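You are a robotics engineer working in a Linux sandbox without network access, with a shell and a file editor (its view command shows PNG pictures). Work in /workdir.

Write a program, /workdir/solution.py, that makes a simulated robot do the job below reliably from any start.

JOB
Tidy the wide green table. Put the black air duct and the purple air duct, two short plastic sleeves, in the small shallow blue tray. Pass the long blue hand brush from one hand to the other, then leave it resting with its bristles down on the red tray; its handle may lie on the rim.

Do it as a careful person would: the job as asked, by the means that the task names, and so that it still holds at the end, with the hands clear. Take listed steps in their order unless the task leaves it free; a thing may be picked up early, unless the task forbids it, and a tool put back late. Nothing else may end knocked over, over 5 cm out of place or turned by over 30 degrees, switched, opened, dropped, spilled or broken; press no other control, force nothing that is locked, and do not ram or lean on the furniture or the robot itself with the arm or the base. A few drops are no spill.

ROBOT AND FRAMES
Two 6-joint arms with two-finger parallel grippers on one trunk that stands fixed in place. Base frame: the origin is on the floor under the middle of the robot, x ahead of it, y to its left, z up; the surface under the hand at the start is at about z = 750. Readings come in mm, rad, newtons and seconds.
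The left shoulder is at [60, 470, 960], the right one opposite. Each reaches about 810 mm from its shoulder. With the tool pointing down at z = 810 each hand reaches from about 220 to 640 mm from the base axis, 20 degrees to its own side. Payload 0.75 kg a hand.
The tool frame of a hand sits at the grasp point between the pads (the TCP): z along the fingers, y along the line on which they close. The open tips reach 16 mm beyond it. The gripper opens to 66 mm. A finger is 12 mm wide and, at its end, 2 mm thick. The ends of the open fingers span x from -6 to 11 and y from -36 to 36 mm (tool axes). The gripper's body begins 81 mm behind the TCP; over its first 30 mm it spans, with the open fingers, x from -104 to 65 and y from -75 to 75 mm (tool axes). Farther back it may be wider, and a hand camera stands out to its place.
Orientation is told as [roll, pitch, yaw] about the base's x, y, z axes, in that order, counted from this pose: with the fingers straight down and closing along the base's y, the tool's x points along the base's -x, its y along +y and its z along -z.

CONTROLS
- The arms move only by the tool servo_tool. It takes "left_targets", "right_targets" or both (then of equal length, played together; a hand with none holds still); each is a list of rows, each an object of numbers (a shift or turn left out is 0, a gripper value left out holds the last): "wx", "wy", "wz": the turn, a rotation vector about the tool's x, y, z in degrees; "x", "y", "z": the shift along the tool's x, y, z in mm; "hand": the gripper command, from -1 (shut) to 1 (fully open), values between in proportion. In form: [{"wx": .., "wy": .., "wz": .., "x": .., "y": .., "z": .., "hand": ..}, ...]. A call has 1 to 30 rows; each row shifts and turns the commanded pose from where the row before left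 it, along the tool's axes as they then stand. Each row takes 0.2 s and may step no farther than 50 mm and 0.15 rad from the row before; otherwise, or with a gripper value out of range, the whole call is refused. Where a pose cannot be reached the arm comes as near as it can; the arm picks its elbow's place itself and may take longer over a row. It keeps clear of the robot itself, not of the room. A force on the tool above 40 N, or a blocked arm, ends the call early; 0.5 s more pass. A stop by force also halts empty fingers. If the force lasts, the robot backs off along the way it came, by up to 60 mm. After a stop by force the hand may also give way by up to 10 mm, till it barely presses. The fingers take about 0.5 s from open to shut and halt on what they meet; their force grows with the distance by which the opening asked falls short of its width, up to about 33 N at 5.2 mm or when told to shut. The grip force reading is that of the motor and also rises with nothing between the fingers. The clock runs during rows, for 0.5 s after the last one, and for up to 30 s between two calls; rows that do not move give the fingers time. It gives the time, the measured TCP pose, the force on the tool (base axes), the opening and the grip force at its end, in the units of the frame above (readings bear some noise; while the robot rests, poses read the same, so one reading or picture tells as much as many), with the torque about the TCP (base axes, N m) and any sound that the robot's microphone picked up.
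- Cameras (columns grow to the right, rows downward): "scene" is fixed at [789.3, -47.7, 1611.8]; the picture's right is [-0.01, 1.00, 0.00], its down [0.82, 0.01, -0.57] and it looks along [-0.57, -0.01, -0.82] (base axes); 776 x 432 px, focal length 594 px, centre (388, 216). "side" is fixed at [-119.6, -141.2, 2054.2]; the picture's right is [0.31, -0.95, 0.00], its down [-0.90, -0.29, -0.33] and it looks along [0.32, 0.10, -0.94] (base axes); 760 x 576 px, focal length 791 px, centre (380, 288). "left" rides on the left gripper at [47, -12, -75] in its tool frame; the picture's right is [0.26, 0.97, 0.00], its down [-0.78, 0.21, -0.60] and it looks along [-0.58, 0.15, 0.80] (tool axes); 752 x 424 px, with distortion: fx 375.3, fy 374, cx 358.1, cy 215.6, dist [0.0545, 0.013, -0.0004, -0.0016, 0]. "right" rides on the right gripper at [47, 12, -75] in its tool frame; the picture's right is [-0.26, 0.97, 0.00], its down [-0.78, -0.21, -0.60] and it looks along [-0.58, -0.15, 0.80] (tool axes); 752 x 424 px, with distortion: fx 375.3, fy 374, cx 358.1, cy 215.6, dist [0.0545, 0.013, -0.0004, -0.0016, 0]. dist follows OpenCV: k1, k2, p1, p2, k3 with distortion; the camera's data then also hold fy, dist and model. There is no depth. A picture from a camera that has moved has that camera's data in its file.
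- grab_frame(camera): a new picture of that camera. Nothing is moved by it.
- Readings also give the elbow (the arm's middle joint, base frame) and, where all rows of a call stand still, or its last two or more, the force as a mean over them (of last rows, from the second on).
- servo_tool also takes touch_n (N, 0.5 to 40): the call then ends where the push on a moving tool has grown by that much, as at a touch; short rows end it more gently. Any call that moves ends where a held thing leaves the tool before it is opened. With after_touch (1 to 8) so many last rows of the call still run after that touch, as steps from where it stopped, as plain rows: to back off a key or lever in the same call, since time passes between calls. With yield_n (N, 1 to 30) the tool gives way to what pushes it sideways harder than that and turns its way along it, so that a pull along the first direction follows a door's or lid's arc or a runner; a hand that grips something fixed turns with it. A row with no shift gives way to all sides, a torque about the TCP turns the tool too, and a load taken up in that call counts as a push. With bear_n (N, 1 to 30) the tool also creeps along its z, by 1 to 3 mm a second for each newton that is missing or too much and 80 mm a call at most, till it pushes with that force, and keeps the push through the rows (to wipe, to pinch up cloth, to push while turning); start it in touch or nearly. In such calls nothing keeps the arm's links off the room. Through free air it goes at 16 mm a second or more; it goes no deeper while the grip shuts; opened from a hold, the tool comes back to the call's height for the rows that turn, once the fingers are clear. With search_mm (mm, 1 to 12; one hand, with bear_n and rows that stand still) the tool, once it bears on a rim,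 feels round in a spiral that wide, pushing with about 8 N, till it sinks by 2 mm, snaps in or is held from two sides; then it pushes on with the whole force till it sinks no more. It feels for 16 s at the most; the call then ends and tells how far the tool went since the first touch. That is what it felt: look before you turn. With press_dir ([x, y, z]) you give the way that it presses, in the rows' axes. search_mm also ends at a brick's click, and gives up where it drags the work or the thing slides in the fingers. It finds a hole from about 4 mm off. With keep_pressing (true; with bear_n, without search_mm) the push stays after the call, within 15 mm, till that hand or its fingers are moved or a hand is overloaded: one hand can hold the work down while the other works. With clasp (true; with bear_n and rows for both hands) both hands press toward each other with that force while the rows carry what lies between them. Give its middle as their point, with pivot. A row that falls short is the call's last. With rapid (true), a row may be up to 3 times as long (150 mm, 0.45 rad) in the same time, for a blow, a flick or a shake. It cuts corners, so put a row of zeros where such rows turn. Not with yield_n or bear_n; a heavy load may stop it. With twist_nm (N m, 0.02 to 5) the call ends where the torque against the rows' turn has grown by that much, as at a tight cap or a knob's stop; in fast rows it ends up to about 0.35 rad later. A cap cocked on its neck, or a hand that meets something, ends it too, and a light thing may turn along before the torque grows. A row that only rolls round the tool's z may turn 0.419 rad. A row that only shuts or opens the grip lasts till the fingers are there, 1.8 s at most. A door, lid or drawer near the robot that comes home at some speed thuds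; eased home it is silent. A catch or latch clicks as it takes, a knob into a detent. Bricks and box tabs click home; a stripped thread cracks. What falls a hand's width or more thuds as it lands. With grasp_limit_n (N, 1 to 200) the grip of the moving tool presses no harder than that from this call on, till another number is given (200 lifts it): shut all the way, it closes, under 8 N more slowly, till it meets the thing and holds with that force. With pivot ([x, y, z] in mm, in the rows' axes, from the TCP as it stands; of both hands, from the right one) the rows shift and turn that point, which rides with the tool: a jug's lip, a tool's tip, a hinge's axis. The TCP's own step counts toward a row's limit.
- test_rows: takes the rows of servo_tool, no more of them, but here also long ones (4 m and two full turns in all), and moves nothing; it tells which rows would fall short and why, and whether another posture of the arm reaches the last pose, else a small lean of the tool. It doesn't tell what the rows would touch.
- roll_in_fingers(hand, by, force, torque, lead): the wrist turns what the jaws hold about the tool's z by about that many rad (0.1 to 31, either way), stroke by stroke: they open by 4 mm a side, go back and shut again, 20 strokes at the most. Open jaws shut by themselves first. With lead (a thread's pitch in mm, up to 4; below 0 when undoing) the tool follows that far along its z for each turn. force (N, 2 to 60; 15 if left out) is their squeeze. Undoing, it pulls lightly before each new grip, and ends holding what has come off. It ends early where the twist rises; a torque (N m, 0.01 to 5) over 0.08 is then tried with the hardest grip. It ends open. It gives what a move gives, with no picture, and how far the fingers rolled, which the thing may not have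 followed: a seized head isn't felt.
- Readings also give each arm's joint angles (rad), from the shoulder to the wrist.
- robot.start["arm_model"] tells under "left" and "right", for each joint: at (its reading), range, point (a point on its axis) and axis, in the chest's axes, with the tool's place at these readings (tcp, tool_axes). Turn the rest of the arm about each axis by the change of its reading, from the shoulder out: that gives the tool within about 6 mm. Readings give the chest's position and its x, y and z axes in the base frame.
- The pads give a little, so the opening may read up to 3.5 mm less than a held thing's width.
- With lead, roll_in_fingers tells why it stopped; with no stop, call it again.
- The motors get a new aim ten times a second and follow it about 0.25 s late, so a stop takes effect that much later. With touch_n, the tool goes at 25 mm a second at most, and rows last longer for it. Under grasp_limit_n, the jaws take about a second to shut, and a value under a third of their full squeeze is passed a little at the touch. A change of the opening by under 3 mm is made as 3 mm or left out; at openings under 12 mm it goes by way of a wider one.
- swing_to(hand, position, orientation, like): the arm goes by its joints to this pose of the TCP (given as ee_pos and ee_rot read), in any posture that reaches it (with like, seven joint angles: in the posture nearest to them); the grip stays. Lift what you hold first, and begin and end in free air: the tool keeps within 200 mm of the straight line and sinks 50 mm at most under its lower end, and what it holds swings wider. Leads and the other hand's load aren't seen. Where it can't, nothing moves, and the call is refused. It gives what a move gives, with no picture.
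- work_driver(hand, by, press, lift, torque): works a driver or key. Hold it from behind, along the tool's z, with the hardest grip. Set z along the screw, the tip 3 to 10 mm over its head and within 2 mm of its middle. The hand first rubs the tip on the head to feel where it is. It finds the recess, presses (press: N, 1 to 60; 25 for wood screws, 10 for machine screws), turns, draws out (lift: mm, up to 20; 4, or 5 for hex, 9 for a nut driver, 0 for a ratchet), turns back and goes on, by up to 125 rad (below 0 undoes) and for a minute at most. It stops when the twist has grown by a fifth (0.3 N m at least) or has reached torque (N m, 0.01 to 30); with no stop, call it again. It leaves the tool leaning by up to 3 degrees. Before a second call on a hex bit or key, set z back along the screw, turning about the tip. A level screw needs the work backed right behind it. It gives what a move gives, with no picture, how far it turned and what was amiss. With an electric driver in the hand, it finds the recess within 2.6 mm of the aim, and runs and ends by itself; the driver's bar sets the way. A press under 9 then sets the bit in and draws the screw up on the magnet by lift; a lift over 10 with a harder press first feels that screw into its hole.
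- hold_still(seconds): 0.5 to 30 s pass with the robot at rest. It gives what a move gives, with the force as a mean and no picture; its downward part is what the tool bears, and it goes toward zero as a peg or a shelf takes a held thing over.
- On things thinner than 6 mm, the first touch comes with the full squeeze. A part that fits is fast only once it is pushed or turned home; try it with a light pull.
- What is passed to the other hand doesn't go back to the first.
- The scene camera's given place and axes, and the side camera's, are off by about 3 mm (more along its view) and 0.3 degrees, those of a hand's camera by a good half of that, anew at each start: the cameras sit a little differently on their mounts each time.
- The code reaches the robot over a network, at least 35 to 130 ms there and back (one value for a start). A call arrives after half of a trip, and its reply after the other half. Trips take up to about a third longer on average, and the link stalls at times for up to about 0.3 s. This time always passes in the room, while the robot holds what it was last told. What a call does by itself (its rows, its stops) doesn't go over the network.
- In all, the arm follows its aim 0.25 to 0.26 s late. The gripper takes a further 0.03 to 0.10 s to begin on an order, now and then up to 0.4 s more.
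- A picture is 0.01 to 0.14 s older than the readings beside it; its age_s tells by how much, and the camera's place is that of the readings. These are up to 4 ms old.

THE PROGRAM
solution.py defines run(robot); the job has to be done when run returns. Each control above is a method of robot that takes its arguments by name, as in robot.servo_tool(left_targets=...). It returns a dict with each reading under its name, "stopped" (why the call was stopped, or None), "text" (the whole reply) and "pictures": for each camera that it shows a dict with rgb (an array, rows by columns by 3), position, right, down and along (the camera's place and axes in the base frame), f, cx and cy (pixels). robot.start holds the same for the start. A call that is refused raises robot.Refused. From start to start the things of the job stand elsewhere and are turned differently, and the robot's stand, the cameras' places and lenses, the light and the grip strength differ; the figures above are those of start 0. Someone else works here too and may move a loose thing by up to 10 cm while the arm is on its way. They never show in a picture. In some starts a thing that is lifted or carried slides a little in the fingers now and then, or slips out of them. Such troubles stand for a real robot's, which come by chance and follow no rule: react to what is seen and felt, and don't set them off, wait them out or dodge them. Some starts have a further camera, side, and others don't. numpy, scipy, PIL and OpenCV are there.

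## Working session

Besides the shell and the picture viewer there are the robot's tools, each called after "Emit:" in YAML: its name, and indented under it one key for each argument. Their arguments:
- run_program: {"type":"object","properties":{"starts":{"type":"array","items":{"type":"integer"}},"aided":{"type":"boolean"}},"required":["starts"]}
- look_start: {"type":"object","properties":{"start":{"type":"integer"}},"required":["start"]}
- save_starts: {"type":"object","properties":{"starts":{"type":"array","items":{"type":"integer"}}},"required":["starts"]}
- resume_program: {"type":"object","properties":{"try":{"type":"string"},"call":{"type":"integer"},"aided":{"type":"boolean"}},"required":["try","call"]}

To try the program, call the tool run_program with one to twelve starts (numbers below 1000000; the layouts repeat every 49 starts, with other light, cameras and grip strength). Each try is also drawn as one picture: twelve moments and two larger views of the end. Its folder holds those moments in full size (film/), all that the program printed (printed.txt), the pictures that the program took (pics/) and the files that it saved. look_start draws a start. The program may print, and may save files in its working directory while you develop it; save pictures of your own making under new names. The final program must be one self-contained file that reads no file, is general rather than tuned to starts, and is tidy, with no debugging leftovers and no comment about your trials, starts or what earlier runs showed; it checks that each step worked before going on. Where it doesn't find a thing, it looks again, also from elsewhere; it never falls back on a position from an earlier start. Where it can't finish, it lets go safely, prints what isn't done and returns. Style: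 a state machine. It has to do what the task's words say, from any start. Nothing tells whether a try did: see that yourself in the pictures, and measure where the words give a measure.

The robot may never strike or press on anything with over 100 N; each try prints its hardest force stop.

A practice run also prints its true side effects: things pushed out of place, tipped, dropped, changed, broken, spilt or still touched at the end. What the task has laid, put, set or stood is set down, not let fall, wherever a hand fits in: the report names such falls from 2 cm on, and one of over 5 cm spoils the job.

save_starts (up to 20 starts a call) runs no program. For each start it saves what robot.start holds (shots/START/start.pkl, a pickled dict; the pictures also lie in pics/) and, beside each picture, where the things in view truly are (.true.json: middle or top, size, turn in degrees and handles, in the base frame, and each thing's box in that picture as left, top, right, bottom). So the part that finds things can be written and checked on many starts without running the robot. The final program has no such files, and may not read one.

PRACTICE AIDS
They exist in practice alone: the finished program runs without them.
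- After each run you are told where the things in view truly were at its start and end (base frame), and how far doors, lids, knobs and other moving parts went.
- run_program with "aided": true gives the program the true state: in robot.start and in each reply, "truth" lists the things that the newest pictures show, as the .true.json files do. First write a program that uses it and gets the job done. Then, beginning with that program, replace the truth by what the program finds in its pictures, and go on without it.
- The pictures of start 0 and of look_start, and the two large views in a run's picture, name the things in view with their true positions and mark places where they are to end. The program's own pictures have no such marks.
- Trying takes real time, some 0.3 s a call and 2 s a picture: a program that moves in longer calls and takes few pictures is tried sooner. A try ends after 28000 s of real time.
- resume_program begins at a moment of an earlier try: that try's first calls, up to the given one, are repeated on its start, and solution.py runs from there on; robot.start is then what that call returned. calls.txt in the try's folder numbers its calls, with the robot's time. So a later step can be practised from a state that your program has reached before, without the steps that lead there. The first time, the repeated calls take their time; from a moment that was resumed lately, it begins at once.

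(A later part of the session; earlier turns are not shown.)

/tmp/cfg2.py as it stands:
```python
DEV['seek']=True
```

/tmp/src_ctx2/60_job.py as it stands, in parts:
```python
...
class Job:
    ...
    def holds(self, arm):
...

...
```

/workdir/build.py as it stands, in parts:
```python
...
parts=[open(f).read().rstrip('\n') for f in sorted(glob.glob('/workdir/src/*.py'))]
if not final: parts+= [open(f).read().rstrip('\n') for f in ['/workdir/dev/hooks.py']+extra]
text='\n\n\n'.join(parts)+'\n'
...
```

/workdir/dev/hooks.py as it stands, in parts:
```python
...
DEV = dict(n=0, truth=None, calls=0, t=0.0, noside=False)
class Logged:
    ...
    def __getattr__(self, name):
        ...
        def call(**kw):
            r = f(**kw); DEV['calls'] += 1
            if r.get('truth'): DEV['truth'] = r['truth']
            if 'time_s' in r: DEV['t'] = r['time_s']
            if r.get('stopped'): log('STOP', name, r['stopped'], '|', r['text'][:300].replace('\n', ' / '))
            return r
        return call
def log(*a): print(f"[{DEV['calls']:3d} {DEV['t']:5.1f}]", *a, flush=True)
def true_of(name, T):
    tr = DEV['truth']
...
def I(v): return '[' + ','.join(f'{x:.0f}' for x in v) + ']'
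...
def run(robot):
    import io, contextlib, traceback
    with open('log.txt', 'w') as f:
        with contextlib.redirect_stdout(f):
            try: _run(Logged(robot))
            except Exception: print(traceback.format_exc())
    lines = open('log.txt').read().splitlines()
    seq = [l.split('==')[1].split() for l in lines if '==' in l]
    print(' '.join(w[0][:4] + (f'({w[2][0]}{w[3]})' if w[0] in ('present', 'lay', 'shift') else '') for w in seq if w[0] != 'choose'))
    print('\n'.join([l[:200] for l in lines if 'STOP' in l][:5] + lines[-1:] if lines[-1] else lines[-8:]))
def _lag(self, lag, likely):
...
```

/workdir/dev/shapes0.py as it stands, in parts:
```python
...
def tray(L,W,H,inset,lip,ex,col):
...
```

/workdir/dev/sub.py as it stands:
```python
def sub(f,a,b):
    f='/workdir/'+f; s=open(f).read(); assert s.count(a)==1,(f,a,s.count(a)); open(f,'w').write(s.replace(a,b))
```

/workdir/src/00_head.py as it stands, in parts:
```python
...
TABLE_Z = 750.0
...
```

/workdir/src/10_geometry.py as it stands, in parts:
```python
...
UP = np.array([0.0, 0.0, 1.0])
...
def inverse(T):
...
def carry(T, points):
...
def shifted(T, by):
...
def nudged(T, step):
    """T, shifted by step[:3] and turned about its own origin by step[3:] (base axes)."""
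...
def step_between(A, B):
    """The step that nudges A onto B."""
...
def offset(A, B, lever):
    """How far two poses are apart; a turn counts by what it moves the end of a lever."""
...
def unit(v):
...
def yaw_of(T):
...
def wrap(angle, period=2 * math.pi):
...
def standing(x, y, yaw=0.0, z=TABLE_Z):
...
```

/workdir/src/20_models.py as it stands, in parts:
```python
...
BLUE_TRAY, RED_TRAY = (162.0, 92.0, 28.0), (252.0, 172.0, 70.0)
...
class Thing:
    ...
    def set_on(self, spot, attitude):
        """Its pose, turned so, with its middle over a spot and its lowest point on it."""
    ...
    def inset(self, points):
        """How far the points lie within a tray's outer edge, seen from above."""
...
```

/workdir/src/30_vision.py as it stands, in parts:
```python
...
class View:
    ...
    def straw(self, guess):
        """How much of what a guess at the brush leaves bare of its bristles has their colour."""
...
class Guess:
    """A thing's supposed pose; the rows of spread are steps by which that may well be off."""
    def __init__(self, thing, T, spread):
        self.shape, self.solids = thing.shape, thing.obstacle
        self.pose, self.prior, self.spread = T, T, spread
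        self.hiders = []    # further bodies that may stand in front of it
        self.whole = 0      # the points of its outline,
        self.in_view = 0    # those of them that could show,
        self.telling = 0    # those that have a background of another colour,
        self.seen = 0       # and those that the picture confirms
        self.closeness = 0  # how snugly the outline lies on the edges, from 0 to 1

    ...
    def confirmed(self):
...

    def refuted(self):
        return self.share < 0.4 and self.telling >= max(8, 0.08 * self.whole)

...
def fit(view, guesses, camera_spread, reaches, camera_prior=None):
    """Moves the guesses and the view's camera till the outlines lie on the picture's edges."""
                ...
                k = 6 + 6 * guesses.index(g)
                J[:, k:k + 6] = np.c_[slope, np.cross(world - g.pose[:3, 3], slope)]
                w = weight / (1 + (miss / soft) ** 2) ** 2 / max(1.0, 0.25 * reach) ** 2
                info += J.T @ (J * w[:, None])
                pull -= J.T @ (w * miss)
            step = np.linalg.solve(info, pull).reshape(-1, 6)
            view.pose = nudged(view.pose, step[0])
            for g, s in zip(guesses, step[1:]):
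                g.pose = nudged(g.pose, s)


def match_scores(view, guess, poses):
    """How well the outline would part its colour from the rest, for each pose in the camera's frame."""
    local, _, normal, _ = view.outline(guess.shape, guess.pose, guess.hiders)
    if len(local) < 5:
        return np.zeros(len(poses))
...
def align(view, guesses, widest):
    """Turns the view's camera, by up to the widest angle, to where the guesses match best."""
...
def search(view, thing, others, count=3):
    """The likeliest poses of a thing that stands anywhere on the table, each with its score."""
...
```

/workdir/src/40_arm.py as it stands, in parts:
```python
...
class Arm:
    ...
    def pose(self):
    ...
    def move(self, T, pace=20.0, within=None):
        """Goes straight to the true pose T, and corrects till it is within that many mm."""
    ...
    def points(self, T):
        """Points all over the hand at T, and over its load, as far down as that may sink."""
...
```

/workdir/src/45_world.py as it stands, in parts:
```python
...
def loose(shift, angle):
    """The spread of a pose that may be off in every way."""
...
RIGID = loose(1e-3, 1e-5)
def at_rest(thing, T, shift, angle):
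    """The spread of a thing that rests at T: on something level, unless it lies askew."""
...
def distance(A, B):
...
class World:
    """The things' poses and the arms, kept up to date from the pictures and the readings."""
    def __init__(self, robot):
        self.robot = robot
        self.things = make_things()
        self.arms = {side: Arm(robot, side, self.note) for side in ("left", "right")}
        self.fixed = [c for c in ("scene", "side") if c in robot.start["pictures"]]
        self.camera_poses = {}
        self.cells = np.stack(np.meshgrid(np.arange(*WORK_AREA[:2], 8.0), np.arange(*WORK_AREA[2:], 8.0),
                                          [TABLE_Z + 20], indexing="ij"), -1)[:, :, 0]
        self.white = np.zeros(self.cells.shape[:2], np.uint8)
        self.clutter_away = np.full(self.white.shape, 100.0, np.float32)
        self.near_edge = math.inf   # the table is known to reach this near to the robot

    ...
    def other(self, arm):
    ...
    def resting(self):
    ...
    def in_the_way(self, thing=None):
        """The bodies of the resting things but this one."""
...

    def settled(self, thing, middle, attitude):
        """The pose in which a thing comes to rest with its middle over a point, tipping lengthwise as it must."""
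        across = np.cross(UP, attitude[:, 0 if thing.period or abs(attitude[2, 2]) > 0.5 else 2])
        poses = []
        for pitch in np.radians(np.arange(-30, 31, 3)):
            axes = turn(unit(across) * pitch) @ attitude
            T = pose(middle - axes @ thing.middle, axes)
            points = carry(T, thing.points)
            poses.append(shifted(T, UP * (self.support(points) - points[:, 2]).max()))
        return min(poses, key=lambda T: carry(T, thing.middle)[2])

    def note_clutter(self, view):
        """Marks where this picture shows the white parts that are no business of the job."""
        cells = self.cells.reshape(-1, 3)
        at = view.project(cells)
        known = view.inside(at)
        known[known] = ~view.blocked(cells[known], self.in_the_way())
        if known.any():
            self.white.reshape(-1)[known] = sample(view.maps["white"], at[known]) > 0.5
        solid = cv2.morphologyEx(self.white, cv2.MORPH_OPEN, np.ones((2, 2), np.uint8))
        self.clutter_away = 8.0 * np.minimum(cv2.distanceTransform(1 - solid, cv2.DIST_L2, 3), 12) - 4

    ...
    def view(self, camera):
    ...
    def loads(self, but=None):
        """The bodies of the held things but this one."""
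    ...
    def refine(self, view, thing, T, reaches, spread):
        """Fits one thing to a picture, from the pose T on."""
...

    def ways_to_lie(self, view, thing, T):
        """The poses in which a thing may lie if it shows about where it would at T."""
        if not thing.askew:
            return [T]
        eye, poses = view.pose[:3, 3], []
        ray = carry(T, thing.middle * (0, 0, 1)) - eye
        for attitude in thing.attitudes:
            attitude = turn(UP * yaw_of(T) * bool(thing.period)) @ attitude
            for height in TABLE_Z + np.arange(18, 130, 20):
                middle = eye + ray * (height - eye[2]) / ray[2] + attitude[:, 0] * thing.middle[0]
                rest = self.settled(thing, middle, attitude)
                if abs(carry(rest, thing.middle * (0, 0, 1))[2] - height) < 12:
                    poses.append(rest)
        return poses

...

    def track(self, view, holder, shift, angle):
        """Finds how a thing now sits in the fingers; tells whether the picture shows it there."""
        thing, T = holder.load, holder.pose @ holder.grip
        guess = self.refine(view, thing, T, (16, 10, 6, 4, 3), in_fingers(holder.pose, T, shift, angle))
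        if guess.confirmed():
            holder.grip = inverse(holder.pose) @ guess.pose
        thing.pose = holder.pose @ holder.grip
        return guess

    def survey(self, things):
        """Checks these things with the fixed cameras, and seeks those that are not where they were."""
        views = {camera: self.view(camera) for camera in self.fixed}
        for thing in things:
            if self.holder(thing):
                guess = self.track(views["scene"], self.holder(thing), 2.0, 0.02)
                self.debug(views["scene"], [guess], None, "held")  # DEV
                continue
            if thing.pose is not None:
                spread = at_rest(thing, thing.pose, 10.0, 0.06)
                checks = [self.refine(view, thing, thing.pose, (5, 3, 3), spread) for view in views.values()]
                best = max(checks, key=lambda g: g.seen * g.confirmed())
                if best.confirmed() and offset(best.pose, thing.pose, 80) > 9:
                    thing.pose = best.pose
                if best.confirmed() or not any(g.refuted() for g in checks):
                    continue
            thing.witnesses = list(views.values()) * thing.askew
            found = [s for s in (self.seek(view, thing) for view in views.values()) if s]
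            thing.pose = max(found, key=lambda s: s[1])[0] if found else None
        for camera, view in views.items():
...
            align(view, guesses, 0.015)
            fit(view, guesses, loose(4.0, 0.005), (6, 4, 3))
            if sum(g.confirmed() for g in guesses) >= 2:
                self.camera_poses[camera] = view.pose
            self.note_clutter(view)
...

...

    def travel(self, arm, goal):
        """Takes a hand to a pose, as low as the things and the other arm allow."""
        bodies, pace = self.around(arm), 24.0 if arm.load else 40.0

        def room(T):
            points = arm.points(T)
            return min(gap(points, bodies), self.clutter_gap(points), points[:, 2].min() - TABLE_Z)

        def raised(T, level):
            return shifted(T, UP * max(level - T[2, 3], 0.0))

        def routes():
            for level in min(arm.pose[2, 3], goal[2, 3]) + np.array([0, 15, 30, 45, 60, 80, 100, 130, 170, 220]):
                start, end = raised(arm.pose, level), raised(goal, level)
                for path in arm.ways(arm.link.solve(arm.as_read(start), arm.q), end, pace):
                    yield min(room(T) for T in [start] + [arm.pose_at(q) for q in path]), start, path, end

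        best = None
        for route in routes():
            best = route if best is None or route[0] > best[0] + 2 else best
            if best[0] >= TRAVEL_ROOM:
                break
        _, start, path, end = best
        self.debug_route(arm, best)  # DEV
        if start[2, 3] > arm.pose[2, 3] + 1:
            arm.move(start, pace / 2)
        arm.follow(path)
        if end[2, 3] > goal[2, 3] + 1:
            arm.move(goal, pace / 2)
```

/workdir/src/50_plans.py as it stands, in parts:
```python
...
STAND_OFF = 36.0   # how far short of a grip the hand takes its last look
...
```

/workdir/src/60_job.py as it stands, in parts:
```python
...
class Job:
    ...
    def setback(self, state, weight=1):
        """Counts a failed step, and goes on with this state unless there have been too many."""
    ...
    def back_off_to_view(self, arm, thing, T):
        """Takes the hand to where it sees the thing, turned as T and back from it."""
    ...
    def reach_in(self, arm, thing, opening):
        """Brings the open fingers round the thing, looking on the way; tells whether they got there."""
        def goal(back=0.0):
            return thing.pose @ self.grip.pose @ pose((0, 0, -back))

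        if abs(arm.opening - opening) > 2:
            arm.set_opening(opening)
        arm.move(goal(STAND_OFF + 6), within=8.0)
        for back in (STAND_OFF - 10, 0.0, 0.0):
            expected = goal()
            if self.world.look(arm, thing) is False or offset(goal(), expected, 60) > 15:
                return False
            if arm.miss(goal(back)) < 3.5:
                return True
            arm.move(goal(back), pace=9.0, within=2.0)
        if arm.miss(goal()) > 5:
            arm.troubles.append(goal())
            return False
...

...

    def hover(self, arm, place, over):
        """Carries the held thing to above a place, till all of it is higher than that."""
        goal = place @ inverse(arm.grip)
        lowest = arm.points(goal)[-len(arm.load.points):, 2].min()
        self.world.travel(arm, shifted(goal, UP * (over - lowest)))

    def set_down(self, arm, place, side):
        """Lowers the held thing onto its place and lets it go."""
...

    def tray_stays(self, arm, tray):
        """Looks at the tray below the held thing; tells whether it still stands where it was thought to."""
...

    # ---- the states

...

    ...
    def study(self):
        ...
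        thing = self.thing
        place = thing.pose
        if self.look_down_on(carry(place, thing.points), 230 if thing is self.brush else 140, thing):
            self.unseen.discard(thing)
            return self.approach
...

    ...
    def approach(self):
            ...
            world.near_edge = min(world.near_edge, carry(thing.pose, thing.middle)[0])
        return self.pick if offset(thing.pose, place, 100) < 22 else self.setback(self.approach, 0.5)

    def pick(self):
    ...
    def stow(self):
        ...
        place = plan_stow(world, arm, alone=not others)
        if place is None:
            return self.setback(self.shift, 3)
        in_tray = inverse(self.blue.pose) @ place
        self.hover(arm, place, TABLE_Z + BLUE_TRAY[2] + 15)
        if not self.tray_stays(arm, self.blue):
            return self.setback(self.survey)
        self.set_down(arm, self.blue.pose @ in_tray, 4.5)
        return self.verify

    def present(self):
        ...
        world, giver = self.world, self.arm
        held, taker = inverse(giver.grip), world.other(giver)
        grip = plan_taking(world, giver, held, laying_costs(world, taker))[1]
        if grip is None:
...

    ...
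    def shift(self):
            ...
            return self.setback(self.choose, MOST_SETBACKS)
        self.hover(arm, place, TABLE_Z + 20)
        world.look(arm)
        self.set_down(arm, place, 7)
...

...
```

View /workdir/runs/019_start18/film.png

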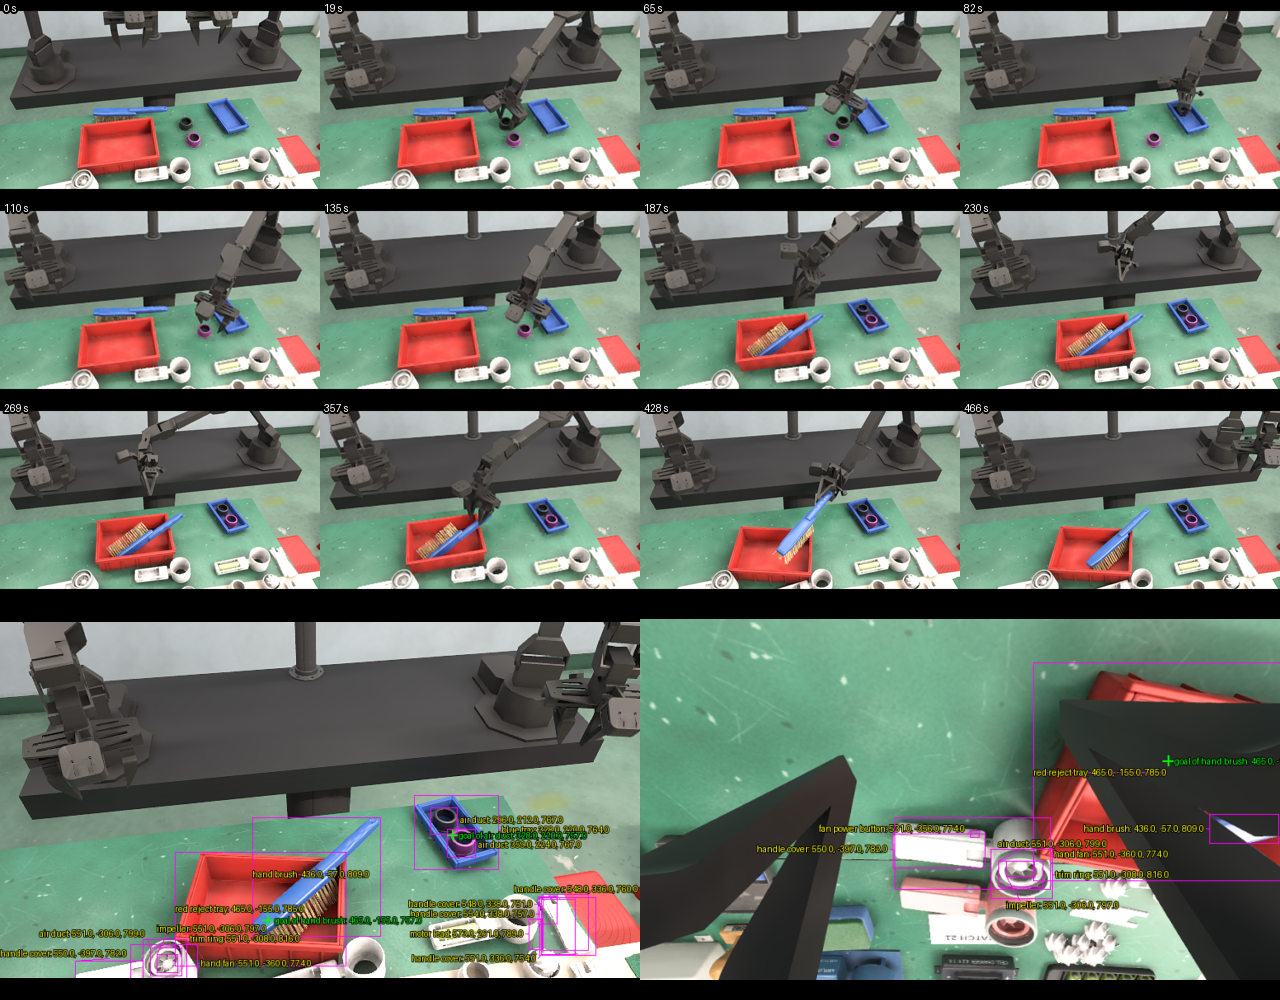

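```bash
cd /workdir; grep -E "==|rede" runs/019_start18/log.txt | sed -n '/== approach brush/,/== recover brush/p' | grep -o -E "== [a-z]+|pic [0-9]+|rede\[[^ ]*|bru[^ ]*" | tr '\n' ' '; cat > /tmp/p5.py <<'EOF'
import sys,re; sys.path.insert(0,'/workdir/dev')
from sub import sub
s=open('/workdir/src/45_world.py').read()
a=s.index('    def settled(self'); b=s.index('    def note_clutter')
s=s[:a]+s[b:]
a=s.index('    def ways_to_lie(self'); b=s.index('    def track(self')
s=s[:a]+'''    def triangulate(self, view, thing, T, spread):
        """Fits a thing to this picture and to the others of it in turn; each fit narrows down the next."""
        guesses = []
        for picture in [view] + [w for w in thing.witnesses if w is not view]:
            guess = self.refine(picture, thing, T, (10, 6, 4, 3), spread)
            if guess.confirmed():
                T, spread = guess.pose, np.vstack([guess.remaining, loose(1.5, 0.005)])
            elif not guesses:
                return guess, 0.0
            guesses.append(guess)
        credit = 1.0
        for picture in reversed([view] + [w for w in thing.witnesses if w is not view]):
            guess = self.refine(picture, thing, T, (4, 3), loose(1.5, 0.005))
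            credit *= 0.1 + (guess.closeness if guess.telling > 0.2 * guess.whole or picture is view else 0.4)
            credit *= 0.3 + picture.straw(guess) if thing.askew and thing.period else 1.0
        return guess, credit

    def ways_to_lie(self, view, thing, T):
        """The poses, with their spreads, in which a thing may lie if it shows about where it would at T."""
        if not thing.askew:
            return [(T, at_rest(thing, T, 12.0, 0.12))]
        ray, ways = unit(view.pose[:3, 3] - carry(T, thing.middle)), []
        for attitude in thing.attitudes:
            start = thing.set_on(standing(*carry(T, thing.middle * (0, 0, 1))[:2], yaw_of(T) * bool(thing.period)), attitude)
            start[:3, 3] += (thing.top - carry(start, thing.middle)[2] + TABLE_Z) * UP
            depth = np.r_[ray * thing.top / 2, 0, 0, 0]
            ways.append((start, np.vstack([at_rest(thing, start, 12.0, 0.2), depth])))
        return ways

    def seek(self, view, thing):
        """Seeks a thing all over a picture: its pose and how surely it is there, or None."""
        places = search(view, thing, self.in_the_way(thing) + self.loads(thing))
        if thing.askew and thing.pose is not None:
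            places.append((standing(*carry(thing.pose, thing.middle * (0, 0, 1))[:2], yaw_of(thing.pose)), 0.7))
        best = None
        for place, score in places:
            for T, spread in self.ways_to_lie(view, thing, place):
                guess, credit = self.triangulate(view, thing, T, spread)
                merit = score ** (0.3 if thing.askew else 1) * credit * min(1.0, 2 * guess.in_view / guess.whole)
                if thing.pose is not None:
                    merit /= 1 + (distance(guess.pose, thing.pose) / 120) ** 2
                self.debug_seek(thing, place, merit, guess)  # DEV
                shunned = any(distance(guess.pose, wrong) < 25 for wrong in thing.not_at)
                if guess.confirmed() and score * guess.share > 0.2 and not shunned and (not best or merit > best[1]):
                    best = guess.pose, merit
        return best

'''+s[b:]
open('/workdir/src/45_world.py','w').write(s)
sub('src/30_vision.py', '''        self.hiders = []    # further''', '''        self.remaining = spread   # the spread that remains after a fit
        self.hiders = []    # further''')
sub('src/30_vision.py', '''                g.pose = nudged(g.pose, s)


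def match_scores''', '''                g.pose = nudged(g.pose, s)
    doubt = np.linalg.inv(info)
    for k, g in enumerate(guesses, 1):
        g.remaining = np.linalg.cholesky(doubt[6 * k:6 * k + 6, 6 * k:6 * k + 6]).T


def match_scores''')
EOF
python3 /tmp/p5.py; python3 build.py /tmp/cfg2.py; ls runs/019_start18/pics | sed -n '76,90p' | tr '\n' ' '; cat dev/t_survey.py; python3 -c "
import json;print(json.load(open('/workdir/runs/019_start18/pics/'+sorted(__import__('os').listdir('/workdir/runs/019_start18/pics'))[80].split('.')[0]+'.json')))"
```

```text
== approach brush pic 35 rede[4,-10,-0]67/75 brue[2,-1,0]p-0r0(p0t0)128/128 == pick brush pic 36 rede[9,-51,-0]24/56? brue[2,-1,0]p0r0(p0t0)112/113 pic 37 rede[9,-51,-0]18/42? brue[2,-1,0]p0r0(p0t0)116/116 pic 38 rede[8,-50,-0]10/19? brue[2,-1,0]p0r0(p0t0)86/89 == choose brush == present brush == recover brush == approach brush pic 42 rede[1,-44,-0]13/13? brue[-7,24,36]p2r-81(p2t82)9/65? == survey brush pic 43 rede[0,2,-0]153/162 brue[14,7,27]p-2r88(p2t82)0/0? pic 44 rede[0,3,-0]152/157 brue[14,7,27]p-2r88(p2t82)0/0? == choose brush == approach brush pic 45 rede[0,3,-0]54/54 brue[-0,-6,29]p-2r85(p2t82)10/53? == survey brush pic 46 rede[0,2,-0]153/162 brue[30,44,25]p-9r-93(p2t82)0/0? pic 47 rede[0,3,-0]109/109 brue[30,44,25]p-9r-93(p2t82)0/0? == choose brush == approach brush pic 48 rede[1,3,-0]38/38 brue[30,44,25]p-9r-93(p2t82)1/53? == survey brush pic 49 rede[1,2,-0]153/162 brue[58,14,34]p6r-85(p2t82)0/0? pic 50 rede[1,3,-0]150/155 brue[58,14,34]p6r-85(p2t82)0/0? == choose brush == approach brush pic 51 rede[1,3,-0]6/6? brue[58,14,34]p6r-85(p2t82)0/52? == survey brush pic 52 rede[1,2,-0]153/162 brue[-4,15,14]p25r84(p2t82)0/0? pic 53 rede[1,3,-0]148/153 brue[-4,15,14]p25r84(p2t82)0/0? == choose brush == approach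 brush pic 54 rede[1,3,-0]37/37 brue[-6,19,8]p17r91(p2t82)69/85 == pick brush pic 55 rede[3,3,-0]55/55 brue[-9,18,8]p16r91(p2t82)43/85? pic 56 rede[3,3,-0]51/51 brue[-13,14,6]p17r94(p2t82)31/79? == approach brush pic 57 rede[3,3,-0]96/97 brue[-3,17,6]p17r93(p1t82)50/80 == pick brush pic 58 rede[3,3,-0]57/57 brue[-5,14,7]p16r93(p1t82)48/77 pic 59 rede[3,7,-0]45/45 brue[-2,19,6]p17r94(p2t82)38/64 pic 60 rede[4,32,-0]33/33 brue[8,46,7]p17r94(p1t82)3/20? == approach brush pic 61 rede[1,32,-0]56/77 brue[-14,44,12]p17r86(p1t82)46/78 == pick brush pic 62 rede[1,31,-0]43/66 brue[-11,43,15]p17r83(p1t82)26/66? == approach brush pic 63 rede[2,29,-0]66/83 brue[-9,44,16]p18r81(p1t82)68/103 == pick brush pic 64 rede[1,24,-0]65/66 brue[-15,42,17]p19r79(p1t82)47/65 pic 65 rede[1,24,-0]59/61 brue[-17,45,14]p16r82(p1t82)36/67? pic 66 rede[1,24,-0]42/42 brue[-20,45,15]p19r80(p1t82)27/55? == choose brush == present brush pic 67 rede[-52,-0,-0]6/16? brue[-59,32,0]p0r-0(p2t10)4/15? pic 69 rede[-52,0,-0]11/105? pic 70 rede[-52,-0,-0]9/115? == take brush pic 71 rede[-52,-0,-0]4/39? brue[-45,35,1]p1r0(p2t10)7/103? == choose brush == present brush pic 72 rede[-52,-0,-0]7/17? brue[-62,32,1]p-0r0(p1t11)2/18? pic 74 rede[-52,0,-0]16/105? pic 75 rede[-52,-0,-0]12/115? == take brush pic 76 rede[-52,-2,-0]8/36? brue[-26,41,5]p-1r1(p1t11)30/84? == choose brush == present brush pic 77 rede[-52,-0,-0]8/17? brue[-61,32,1]p0r-0(p1t10)2/18? pic 79 rede[-52,0,-0]16/105? pic 80 rede[-52,-0,-0]13/118? == take brush pic 81 rede[-52,-1,-0]9/31? brue[-48,34,-0]p0r0(p1t10)11/115? == choose brush == present brush pic 82 rede[-52,-0,-0]7/19? brue[-61,32,0]p0r0(p1t10)3/18? pic 84 rede[-52,0,-0]15/104? pic 85 rede[-52,-0,-0]14/119? == take brush pic 86 rede[-53,0,-0]4/34? brue[-51,34,-0]p-0r0(p1t11)10/98? == choose brush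 == present brush pic 87 rede[-52,-0,-0]8/17? brue[-62,32,0]p0r-0(p1t10)3/18? pic 89 rede[-52,0,-0]16/103? pic 90 rede[-52,-0,-0]13/118? == take brush pic 91 rede[-52,-1,-0]10/32? brue[-68,33,-1]p0r-0(p1t10)11/110? == choose brush == present brush pic 92 rede[-52,-0,-0]8/18? brue[-62,33,1]p-0r0(p1t11)3/19? pic 94 rede[-52,0,-0]16/102? pic 95 rede[-52,-0,-0]13/118? == take brush pic 96 rede[-52,-1,-0]8/34? brue[-48,33,-1]p-0r1(p1t11)13/117? == choose brush == put brush == choose brush == check brush pic 97 rede[0,2,-0]136/163 brue[-59,52,49]p0r0(p7t10)0/0? pic 98 rede[-0,3,0]141/153 brue[-59,52,49]p0r0(p7t10)0/0? 1950 lines dev
127_left.png 130_left.json 130_left.png 133_left.json 133_left.png 135_left.json 135_left.png 141_left.json 141_left.png 156_scene.json 156_scene.png 157_side.json 157_side.png 161_right.json 161_right.png exec(open('/workdir/dev/head.py').read())
from data import *
World.debug=lambda *a:None
class R:
    def grab_frame(self,camera): return self.start
for s in range(int(sys.argv[1]),int(sys.argv[2])):
    t=truth_of(s); line=f'{s}'; show=False
    for cams in (['scene'],['scene','side']):
        r=R(); r.start=start_of(s); w=World(r); w.fixed=cams; t0=time.time(); w.survey(); line+=' |'
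        for n,th in w.things.items():
            tr=t['ducts'] if 'duct' in n else [t[n.split()[0]]]
            if th.pose is None: line+=' NONE'; show=True; continue
            e=min(np.linalg.norm(th.pose[:2,3]-x['centre'][:2]) for x in tr)
            a=np.degrees(wrap(yaw_of(th.pose)-np.radians(tr[0]['yaw'])-np.pi,th.period)) if th.period else 0
            line+=f' {e:.0f}/{a:.0f}'; show|=e>12 or abs(a)>3
        line+=f' {time.time()-t0:.1f}s'
    if show: print(line,flush=True)
{'position': [295.2, -24.5, 880.4], 'right': [0.9709, 0.1284, -0.2021], 'down': [0.2356, -0.3638, 0.9012], 'along': [0.0421, -0.9226, -0.3834], 'f': 375.3, 'cx': 358.1, 'cy': 215.6, 'fy': 374.0, 'dist': [0.0545, 0.013, -0.0004, -0.0016, 0], 'model': 'radial', 'age_s': 0.016}
```

```bash
cd /workdir; cat > /tmp/p6.py <<'EOF'
import sys,re; sys.path.insert(0,'/workdir/dev')
from sub import sub
s=open('/workdir/src/45_world.py').read()
a=s.index('    def survey(self, things)'); b=s.index('    def travel(self')
s=s[:a]+'''    def relocate(self, thing, T):
        """Notes that a thing has been moved, and with a tray what lies in it."""
        if thing.pose is not None and T is not None:
            if offset(T, thing.pose, 80) < 9 and not thing.askew:
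                return
            for inner in self.resting() if thing.size else ():
                if not inner.size and thing.inset(carry(inner.pose, inner.middle)) > 0:
                    turned = wrap(yaw_of(T) - yaw_of(thing.pose), math.pi)
                    inner.pose = standing(*T[:2, 3], turned) @ shifted(inner.pose, -thing.pose[:3, 3])
        thing.pose = T
        self.changes += 1

    def find_again(self, views, thing):
        """Where the fixed cameras show a thing; its last pose where they can't tell, None where it is gone."""
        gone = thing.pose is None
        if not gone:
            spread = at_rest(thing, thing.pose, 10.0, 0.06)
            checks = [self.refine(view, thing, thing.pose, (5, 3, 3), spread) for view in views]
            best = max(checks, key=lambda g: g.seen * g.confirmed())
            if best.confirmed() and not (thing.period and best.doubtful()):
                return thing.pose if thing.askew and offset(best.pose, thing.pose, 80) < 15 else best.pose
            gone = not best.confirmed() and any(g.refuted() for g in checks)
            if not (gone or thing.period and any(g.doubtful() for g in checks)):
                return thing.pose
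        thing.witnesses = views * thing.askew
        found = [s for s in (self.seek(view, thing) for view in views) if s]
        return max(found, key=lambda s: s[1])[0] if found else None if gone else thing.pose

    def survey(self, things, forget=True):
        """Checks these things with the fixed cameras, and seeks those that are not where they were."""
        views = {camera: self.view(camera) for camera in self.fixed}
        for thing in things:
            if self.holder(thing):
                guess = self.track(views["scene"], self.holder(thing), 2.0, 0.02)
                self.debug(views["scene"], [guess], None, "held")  # DEV
                continue
            T = self.find_again(list(views.values()), thing)
            if T is not thing.pose and (forget or T is not None):
                self.relocate(thing, T)
        for camera, view in views.items():
            guesses = [Guess(t, t.pose, at_rest(t, t.pose, 1.5, 0.01)) for t in self.resting() if not t.askew]
            align(view, guesses, 0.015)
            fit(view, guesses, loose(4.0, 0.005), (6, 4, 3))
            if sum(g.confirmed() for g in guesses) >= 2 and not any(g.doubtful() and g.whole > 80 for g in guesses):
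                self.camera_poses[camera] = view.pose
            self.note_clutter(view)
            self.debug(view, guesses + [Guess(t, t.pose, RIGID) for t in self.resting() if t.askew], None, camera)  # DEV

    def bearings(self, arm):
        """A new picture of a hand's camera, with that camera and the resting things fitted to it."""
        widest, play = (0.05, loose(4.0, 0.02)) if arm.skew_known else (0.17, loose(9.0, 0.05))
        for last_try in (False, True):
            view = self.view(arm.side)
            expected, changes = view.pose, self.changes
            guesses = {t: Guess(t, t.pose, at_rest(t, t.pose, 3.0, 0.02)) for t in self.resting() if not t.askew}
            askew = [(s, t.pose, 4.0) for t in self.resting() if t.askew for s in t.obstacle]
            for guess in guesses.values():
                guess.hiders = self.loads() + askew
            align(view, list(guesses.values()), widest)
            fit(view, list(guesses.values()), play, (16, 12, 8, 5, 3))
            jumped = arm.skew_known and offset(view.pose, expected, 150) > 14
            suspects = [t for t, g in guesses.items() if g.doubtful() or jumped and g.in_view]
            if suspects and not last_try:
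                self.debug(view, list(guesses.values()), arm, "suspect")  # DEV
                self.survey(suspects, forget=False)
            if self.changes == changes:
                break
        if not any(g.confirmed() for g in guesses.values()):
            view.pose = expected
        return view, guesses, expected, play

    def look(self, arm, target=None, anew=False):
        """Takes a picture with a hand's camera, to learn the hand's true pose and the things' poses.

        Tells whether the target is there: True, False, or None where the picture leaves it open.
        """
        view, guesses, expected, play = self.bearings(arm)
        marks = {t: g for t, g in guesses.items() if g.confirmed()}
        if target and not (target in marks or target.askew or self.holder(target)):
            found = self.seek(view, target)
            if found:
                marks[target] = guesses[target] = Guess(target, found[0], at_rest(target, found[0], 6.0, 0.05))
        if marks:
            fit(view, list(marks.values()), play, (4, 3, 3), expected)
            arm.skew = step_between(arm.reading, view.pose @ inverse(arm.camera))
            arm.skew_known = True
        for thing, guess in marks.items():
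            thing.pose = guess.pose
        if target and target.askew and not self.holder(target):
            found = self.seek(view, target) if anew else None
            T = found[0] if found else target.pose
            if T is not None:
                guesses[target] = self.refine(view, target, T, (10, 6, 4, 3), at_rest(target, T, 5.0, 0.05))
                target.pose = guesses[target].pose if guesses[target].confirmed() else target.pose
        for holder in self.arms.values():
            if holder.load:
                guesses[holder.load] = self.track(view, holder, *((1.0, 0.01) if holder is arm else (5.0, 0.03)))
        if not self.loads():
            self.note_clutter(view)
        self.debug(view, list(guesses.values()), arm)  # DEV
        guess = guesses.get(target)
        return None if guess is None else True if guess.confirmed() else False if guess.refuted() else None

'''+s[b:]
open('/workdir/src/45_world.py','w').write(s)
sub('src/45_world.py', '''        self.near_edge = math.inf ''', '''        self.changes = 0            # how often a thing has been found elsewhere than it was
        self.near_edge = math.inf ''')
sub('src/30_vision.py', '''    def refuted(self):''', '''    def doubtful(self):
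        return self.share < 0.72 and self.telling >= max(15, 0.12 * self.whole)

    def refuted(self):''')
sub('src/60_job.py', '''        for back in (STAND_OFF - 10, 0.0, 0.0):
            expected = goal()
            if self.world.look(arm, thing) is False or offset(goal(), expected, 60) > 15:
                return False
''', '''        for back in (STAND_OFF - 10, 0.0, 0.0):
            expected, changes = goal(), self.world.changes
            if self.world.look(arm, thing) is False or offset(goal(), expected, 60) > 15 or self.world.changes > changes:
                return False
''')
sub('src/60_job.py', '''    def hover(self, arm, place, over):
        """Carries the held thing to above a place, till all of it is higher than that."""
        goal = place @ inverse(arm.grip)
        lowest = arm.points(goal)[-len(arm.load.points):, 2].min()
        self.world.travel(arm, shifted(goal, UP * (over - lowest)))
''', '''    def above(self, arm, place, level):
        """The hand's pose with the held thing over a place, and all of it higher than this level."""
        goal = place @ inverse(arm.grip)
        return shifted(goal, UP * (level - arm.points(goal)[-len(arm.load.points):, 2].min()))
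''')
s=open('/workdir/src/60_job.py').read()
a=s.index('    def tray_stays('); b=s.index('    # ---- the states')
s=s[:a]+'''    def put_in(self, arm, tray, place, side):
        """Sets the held thing down at a place in a tray, unless that has moved or the thing has slid."""
        world, rim = self.world, TABLE_Z + tray.size[2]
        expected, in_tray = tray.pose, inverse(tray.pose) @ place
        world.travel(arm, self.above(arm, place, rim + 25))
        for last_look in (False, True):
            world.survey([tray] + [arm.load] * (arm.load is self.brush))
            if tray.pose is not None:
                world.look(arm)
            if tray.pose is None or offset(tray.pose, expected, 80) > (6 if last_look else 15) or not arm.holds():
                return self.setback(self.choose)
            expected = tray.pose
            if not last_look:
                arm.move(self.above(arm, tray.pose @ in_tray, rim + 10), pace=10.0, within=3.0)
        self.set_down(arm, tray.pose @ in_tray, side)
        return self.verify

'''+s[b:]
open('/workdir/src/60_job.py','w').write(s)
sub('src/60_job.py', '''        if place is None:
            return self.setback(self.shift, 3)
        in_tray = inverse(self.blue.pose) @ place
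        self.hover(arm, place, TABLE_Z + BLUE_TRAY[2] + 15)
        if not self.tray_stays(arm, self.blue):
            return self.setback(self.survey)
        self.set_down(arm, self.blue.pose @ in_tray, 4.5)
        return self.verify
''', '''        return self.setback(self.shift, 3) if place is None else self.put_in(arm, self.blue, place, 4.5)
''')
sub('src/60_job.py', '''        if place is None:
            return self.setback(self.shift, 3)
        in_tray = inverse(self.red.pose) @ place
        self.hover(arm, place, TABLE_Z + RED_TRAY[2] + 14)
        if not self.tray_stays(arm, self.red):
            return self.setback(self.survey)
        self.set_down(arm, self.red.pose @ in_tray, 7)
        return self.verify
''', '''        return self.setback(self.shift, 3) if place is None else self.put_in(arm, self.red, place, 7)
''')
sub('src/60_job.py', "        self.hover(arm, place, TABLE_Z + 20)\n", "        world.travel(arm, self.above(arm, place, TABLE_Z + 20))\n")
sub('src/60_job.py', '''        held, taker = inverse(giver.grip), world.other(giver)
''', '''        world.survey([self.red], forget=False)
        held, taker = inverse(giver.grip), world.other(giver)
''')
sub('src/60_job.py', '''        place = thing.pose
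        self.back_off_to_view(self.arm, thing, place @ self.grip.pose)
''', '''        place, changes = thing.pose, world.changes
        self.back_off_to_view(self.arm, thing, place @ self.grip.pose)
''')
sub('src/60_job.py', '''        return self.pick if offset(thing.pose, place, 100) < 22 else self.setback(self.approach, 0.5)
''', '''        as_planned = offset(thing.pose, place, 100) < 22 and world.changes == changes
        return self.pick if as_planned else self.setback(self.approach, 0.5)
''')
# dev: note slides in the fingers and true moves of the trays
sub('dev/hooks.py', "            if r.get('truth'): DEV['truth'] = r['truth']\n", """            if r.get('truth'):
                DEV['truth'] = tr = r['truth']
                for t in (tr.get('things', []) if isinstance(tr, dict) else tr):
                    if t['name'].endswith('tray') and 'centre' in t:
                        old = DEV.setdefault(t['name'], t['centre'])
                        if np.abs(np.subtract(old, t['centre'])).max() > 4: log('TRAY', t['name'], I(np.subtract(t['centre'], old))); DEV[t['name']] = t['centre']
""")
sub('dev/hooks.py', "if 'STOP' in l][:5]", "if 'STOP' in l or 'TRAY' in l or 'SLID' in l][:8]")
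sub('dev/hooks.py', "[l[:200] for l in lines", "[l[:110] for l in lines")
open('/workdir/dev/hooks.py','a').write('''_track = World.track
def _tracking(self, view, holder, *a):
    old = holder.grip; g = _track(self, view, holder, *a)
    d = step_between(inverse(old), inverse(holder.grip))
    if not holder.load.period: d[5] = 0
    if np.linalg.norm(d[:3]) > (14 if holder.load.period else 5) or np.linalg.norm(d[3:]) > 0.17: log('SLID', holder.load.name, I(d[:3]), I(np.degrees(d[3:])))
    return g
World.track = _tracking
''')
EOF
python3 /tmp/p6.py; python3 build.py /tmp/cfg2.py
```

```text
1993 lines dev
```

Emit:
resume_program:
  try: "runs/019_start18"
  call: 133
  aided: true

```text
start 18: the program ran to its end; ended at 196 s after 0 calls; force stops 0; side effects: none; picture: runs/020_start18/film.png
truly, at the start (base frame, mm): air duct middle [342.0, 52.0, 763.0], turned -168.0 degrees; blue tray middle [328.0, 220.0, 764.0], turned -169.0 degrees; air duct middle [420.0, 63.0, 763.0], turned -12.0 degrees; hand brush middle [286.0, -151.0, 789.0], turned -98.0 degrees; red reject tray middle [425.0, -200.0, 785.0], turned -90.0 degrees; fan power button middle [526.0, 195.0, 773.0], slid to -0.0 (shut 0.0, open 2.0); fan power button middle [520.0, -64.0, 773.0], slid to -0.0 (shut 0.0, open 2.0); battery cell middle [545.0, 147.0, 768.0], turned -90.0 degrees; cell spring middle [533.0, -146.0, 764.0], slid to -0.0 (shut 0.0, open 3.0); fan housing middle [545.0, 191.0, 774.0], turned -90.0 degrees; fan housing middle [539.0, -70.0, 774.0], turned -95.0 degrees; trim ring middle [550.0, -308.0, 816.0], turned -90.0 degrees; motor lead middle [573.0, 261.0, 789.0]; air duct middle [550.0, -306.0, 799.0], turned -90.0 degrees; impeller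 middle [550.0, -306.0, 797.0], turned -90.0 degrees
truly, at the end (base frame, mm): air duct middle [296.0, 212.0, 767.0], turned 131.0 degrees; blue tray middle [328.0, 220.0, 764.0], turned -169.0 degrees; air duct middle [359.0, 224.0, 767.0], turned -14.0 degrees; hand brush middle [406.0, -104.0, 808.0], turned -63.0 degrees; red reject tray middle [413.0, -147.0, 785.0], turned -90.0 degrees; trim ring middle [550.0, -308.0, 816.0], turned -90.0 degrees; fan power button middle [531.0, -356.0, 773.0], slid to -0.0 (shut 0.0, open 2.0); handle cover middle [550.0, -397.0, 781.0], turned -90.0 degrees; air duct middle [550.0, -306.0, 799.0], turned -90.0 degrees; impeller middle [550.0, -306.0, 797.0], turned -90.0 degrees; hand fan middle [550.0, -360.0, 774.0], turned -90.0 degrees; handle cover middle [548.0, 336.0, 760.0], turned -6.0 degrees; handle cover middle [554.0, 338.0, 757.0], turned 7.0 degrees; handle cover middle [548.0, 338.0, 751.0], turned 4.0 degrees; handle cover middle [551.0, 336.0, 754.0], turned -3.0 degrees; motor lead middle [573.0, 261.0, 789.0]
truly, parts that move: fan power button slides from 0 (shut) to 2 (open) mm: -0 at the start, -0 to -0 on the way, -0 at the end; cell spring slides from 0 (shut) to 3 (open) mm: -0 at the start, -0 to -0 on the way, -0 at the end; motor shaft turns from 0 (shut) to 360 (open) degrees: 0 at the start, 0 to 0 on the way, 0 at the end

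  File "solution.py", line 918, in __init__
    self.arms = {side: Arm(robot, side, self.note) for side in ("left", "right")}
                       ~~~^^^^^^^^^^^^^^^^^^^^^^^^
  File "solution.py", line 687, in __init__
    self.camera = inverse(self.reading) @ picture_pose(start["pictures"][side])
                                                       ~~~~~~~~~~~~~~~~~^^^^^^
KeyError: 'left'
```

```bash
cd /workdir; ls; wc -l src/*.py dev/*.py; cat build.py; ls runs | tail -30
```

```text
build.py
dev
pics
runs
shots
solution.py
src
start0
    23 src/00_head.py
   175 src/10_geometry.py
   123 src/20_models.py
   276 src/30_vision.py
   262 src/40_arm.py
   323 src/45_world.py
   288 src/50_plans.py
   413 src/60_job.py
    18 dev/base.py
    19 dev/cal1.py
    64 dev/cal2.py
    18 dev/colstat.py
    13 dev/crops.py
    14 dev/data.py
    25 dev/drop.py
    11 dev/dyn1.py
    34 dev/dyn2.py
    10 dev/finger.py
    25 dev/finger2.py
    25 dev/gaps.py
    11 dev/head.py
    91 dev/hooks.py
    18 dev/mont.py
    31 dev/shapes0.py
     2 dev/sub.py
     9 dev/t.py
    24 dev/t_plan.py
    22 dev/t_search.py
    10 dev/t_search_rep.py
    17 dev/t_survey.py
    12 dev/table.py
  2406 total
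"""build.py [final] [extra files...]: joins src/*.py into solution.py"""
import sys, glob, re
args=sys.argv[1:]; final='final' in args; extra=[a for a in args if a!='final']
parts=[open(f).read().rstrip('\n') for f in sorted(glob.glob('/workdir/src/*.py'))]
if not final: parts+= [open(f).read().rstrip('\n') for f in ['/workdir/dev/hooks.py']+extra]
text='\n\n\n'.join(parts)+'\n'
if final: text=''.join(l for l in text.splitlines(True) if not l.rstrip().endswith('# DEV'))
compile(text,'solution.py','exec')
open('/workdir/solution.py','w').write(text)
print(len(text.splitlines()),'lines', 'final' if final else 'dev')
013_start5
013_start6
013_start9
014_start7
015_start20
016_start32
016_start40
016_start5
016_start9
017_start22
017_start32
017_start38
017_start4
018_start149
018_start199
018_start251
018_start301
018_start351
018_start402
018_start452
018_start49
018_start503
018_start553
018_start603
018_start99
019_start16
019_start17
019_start18
019_start19
020_start18
```

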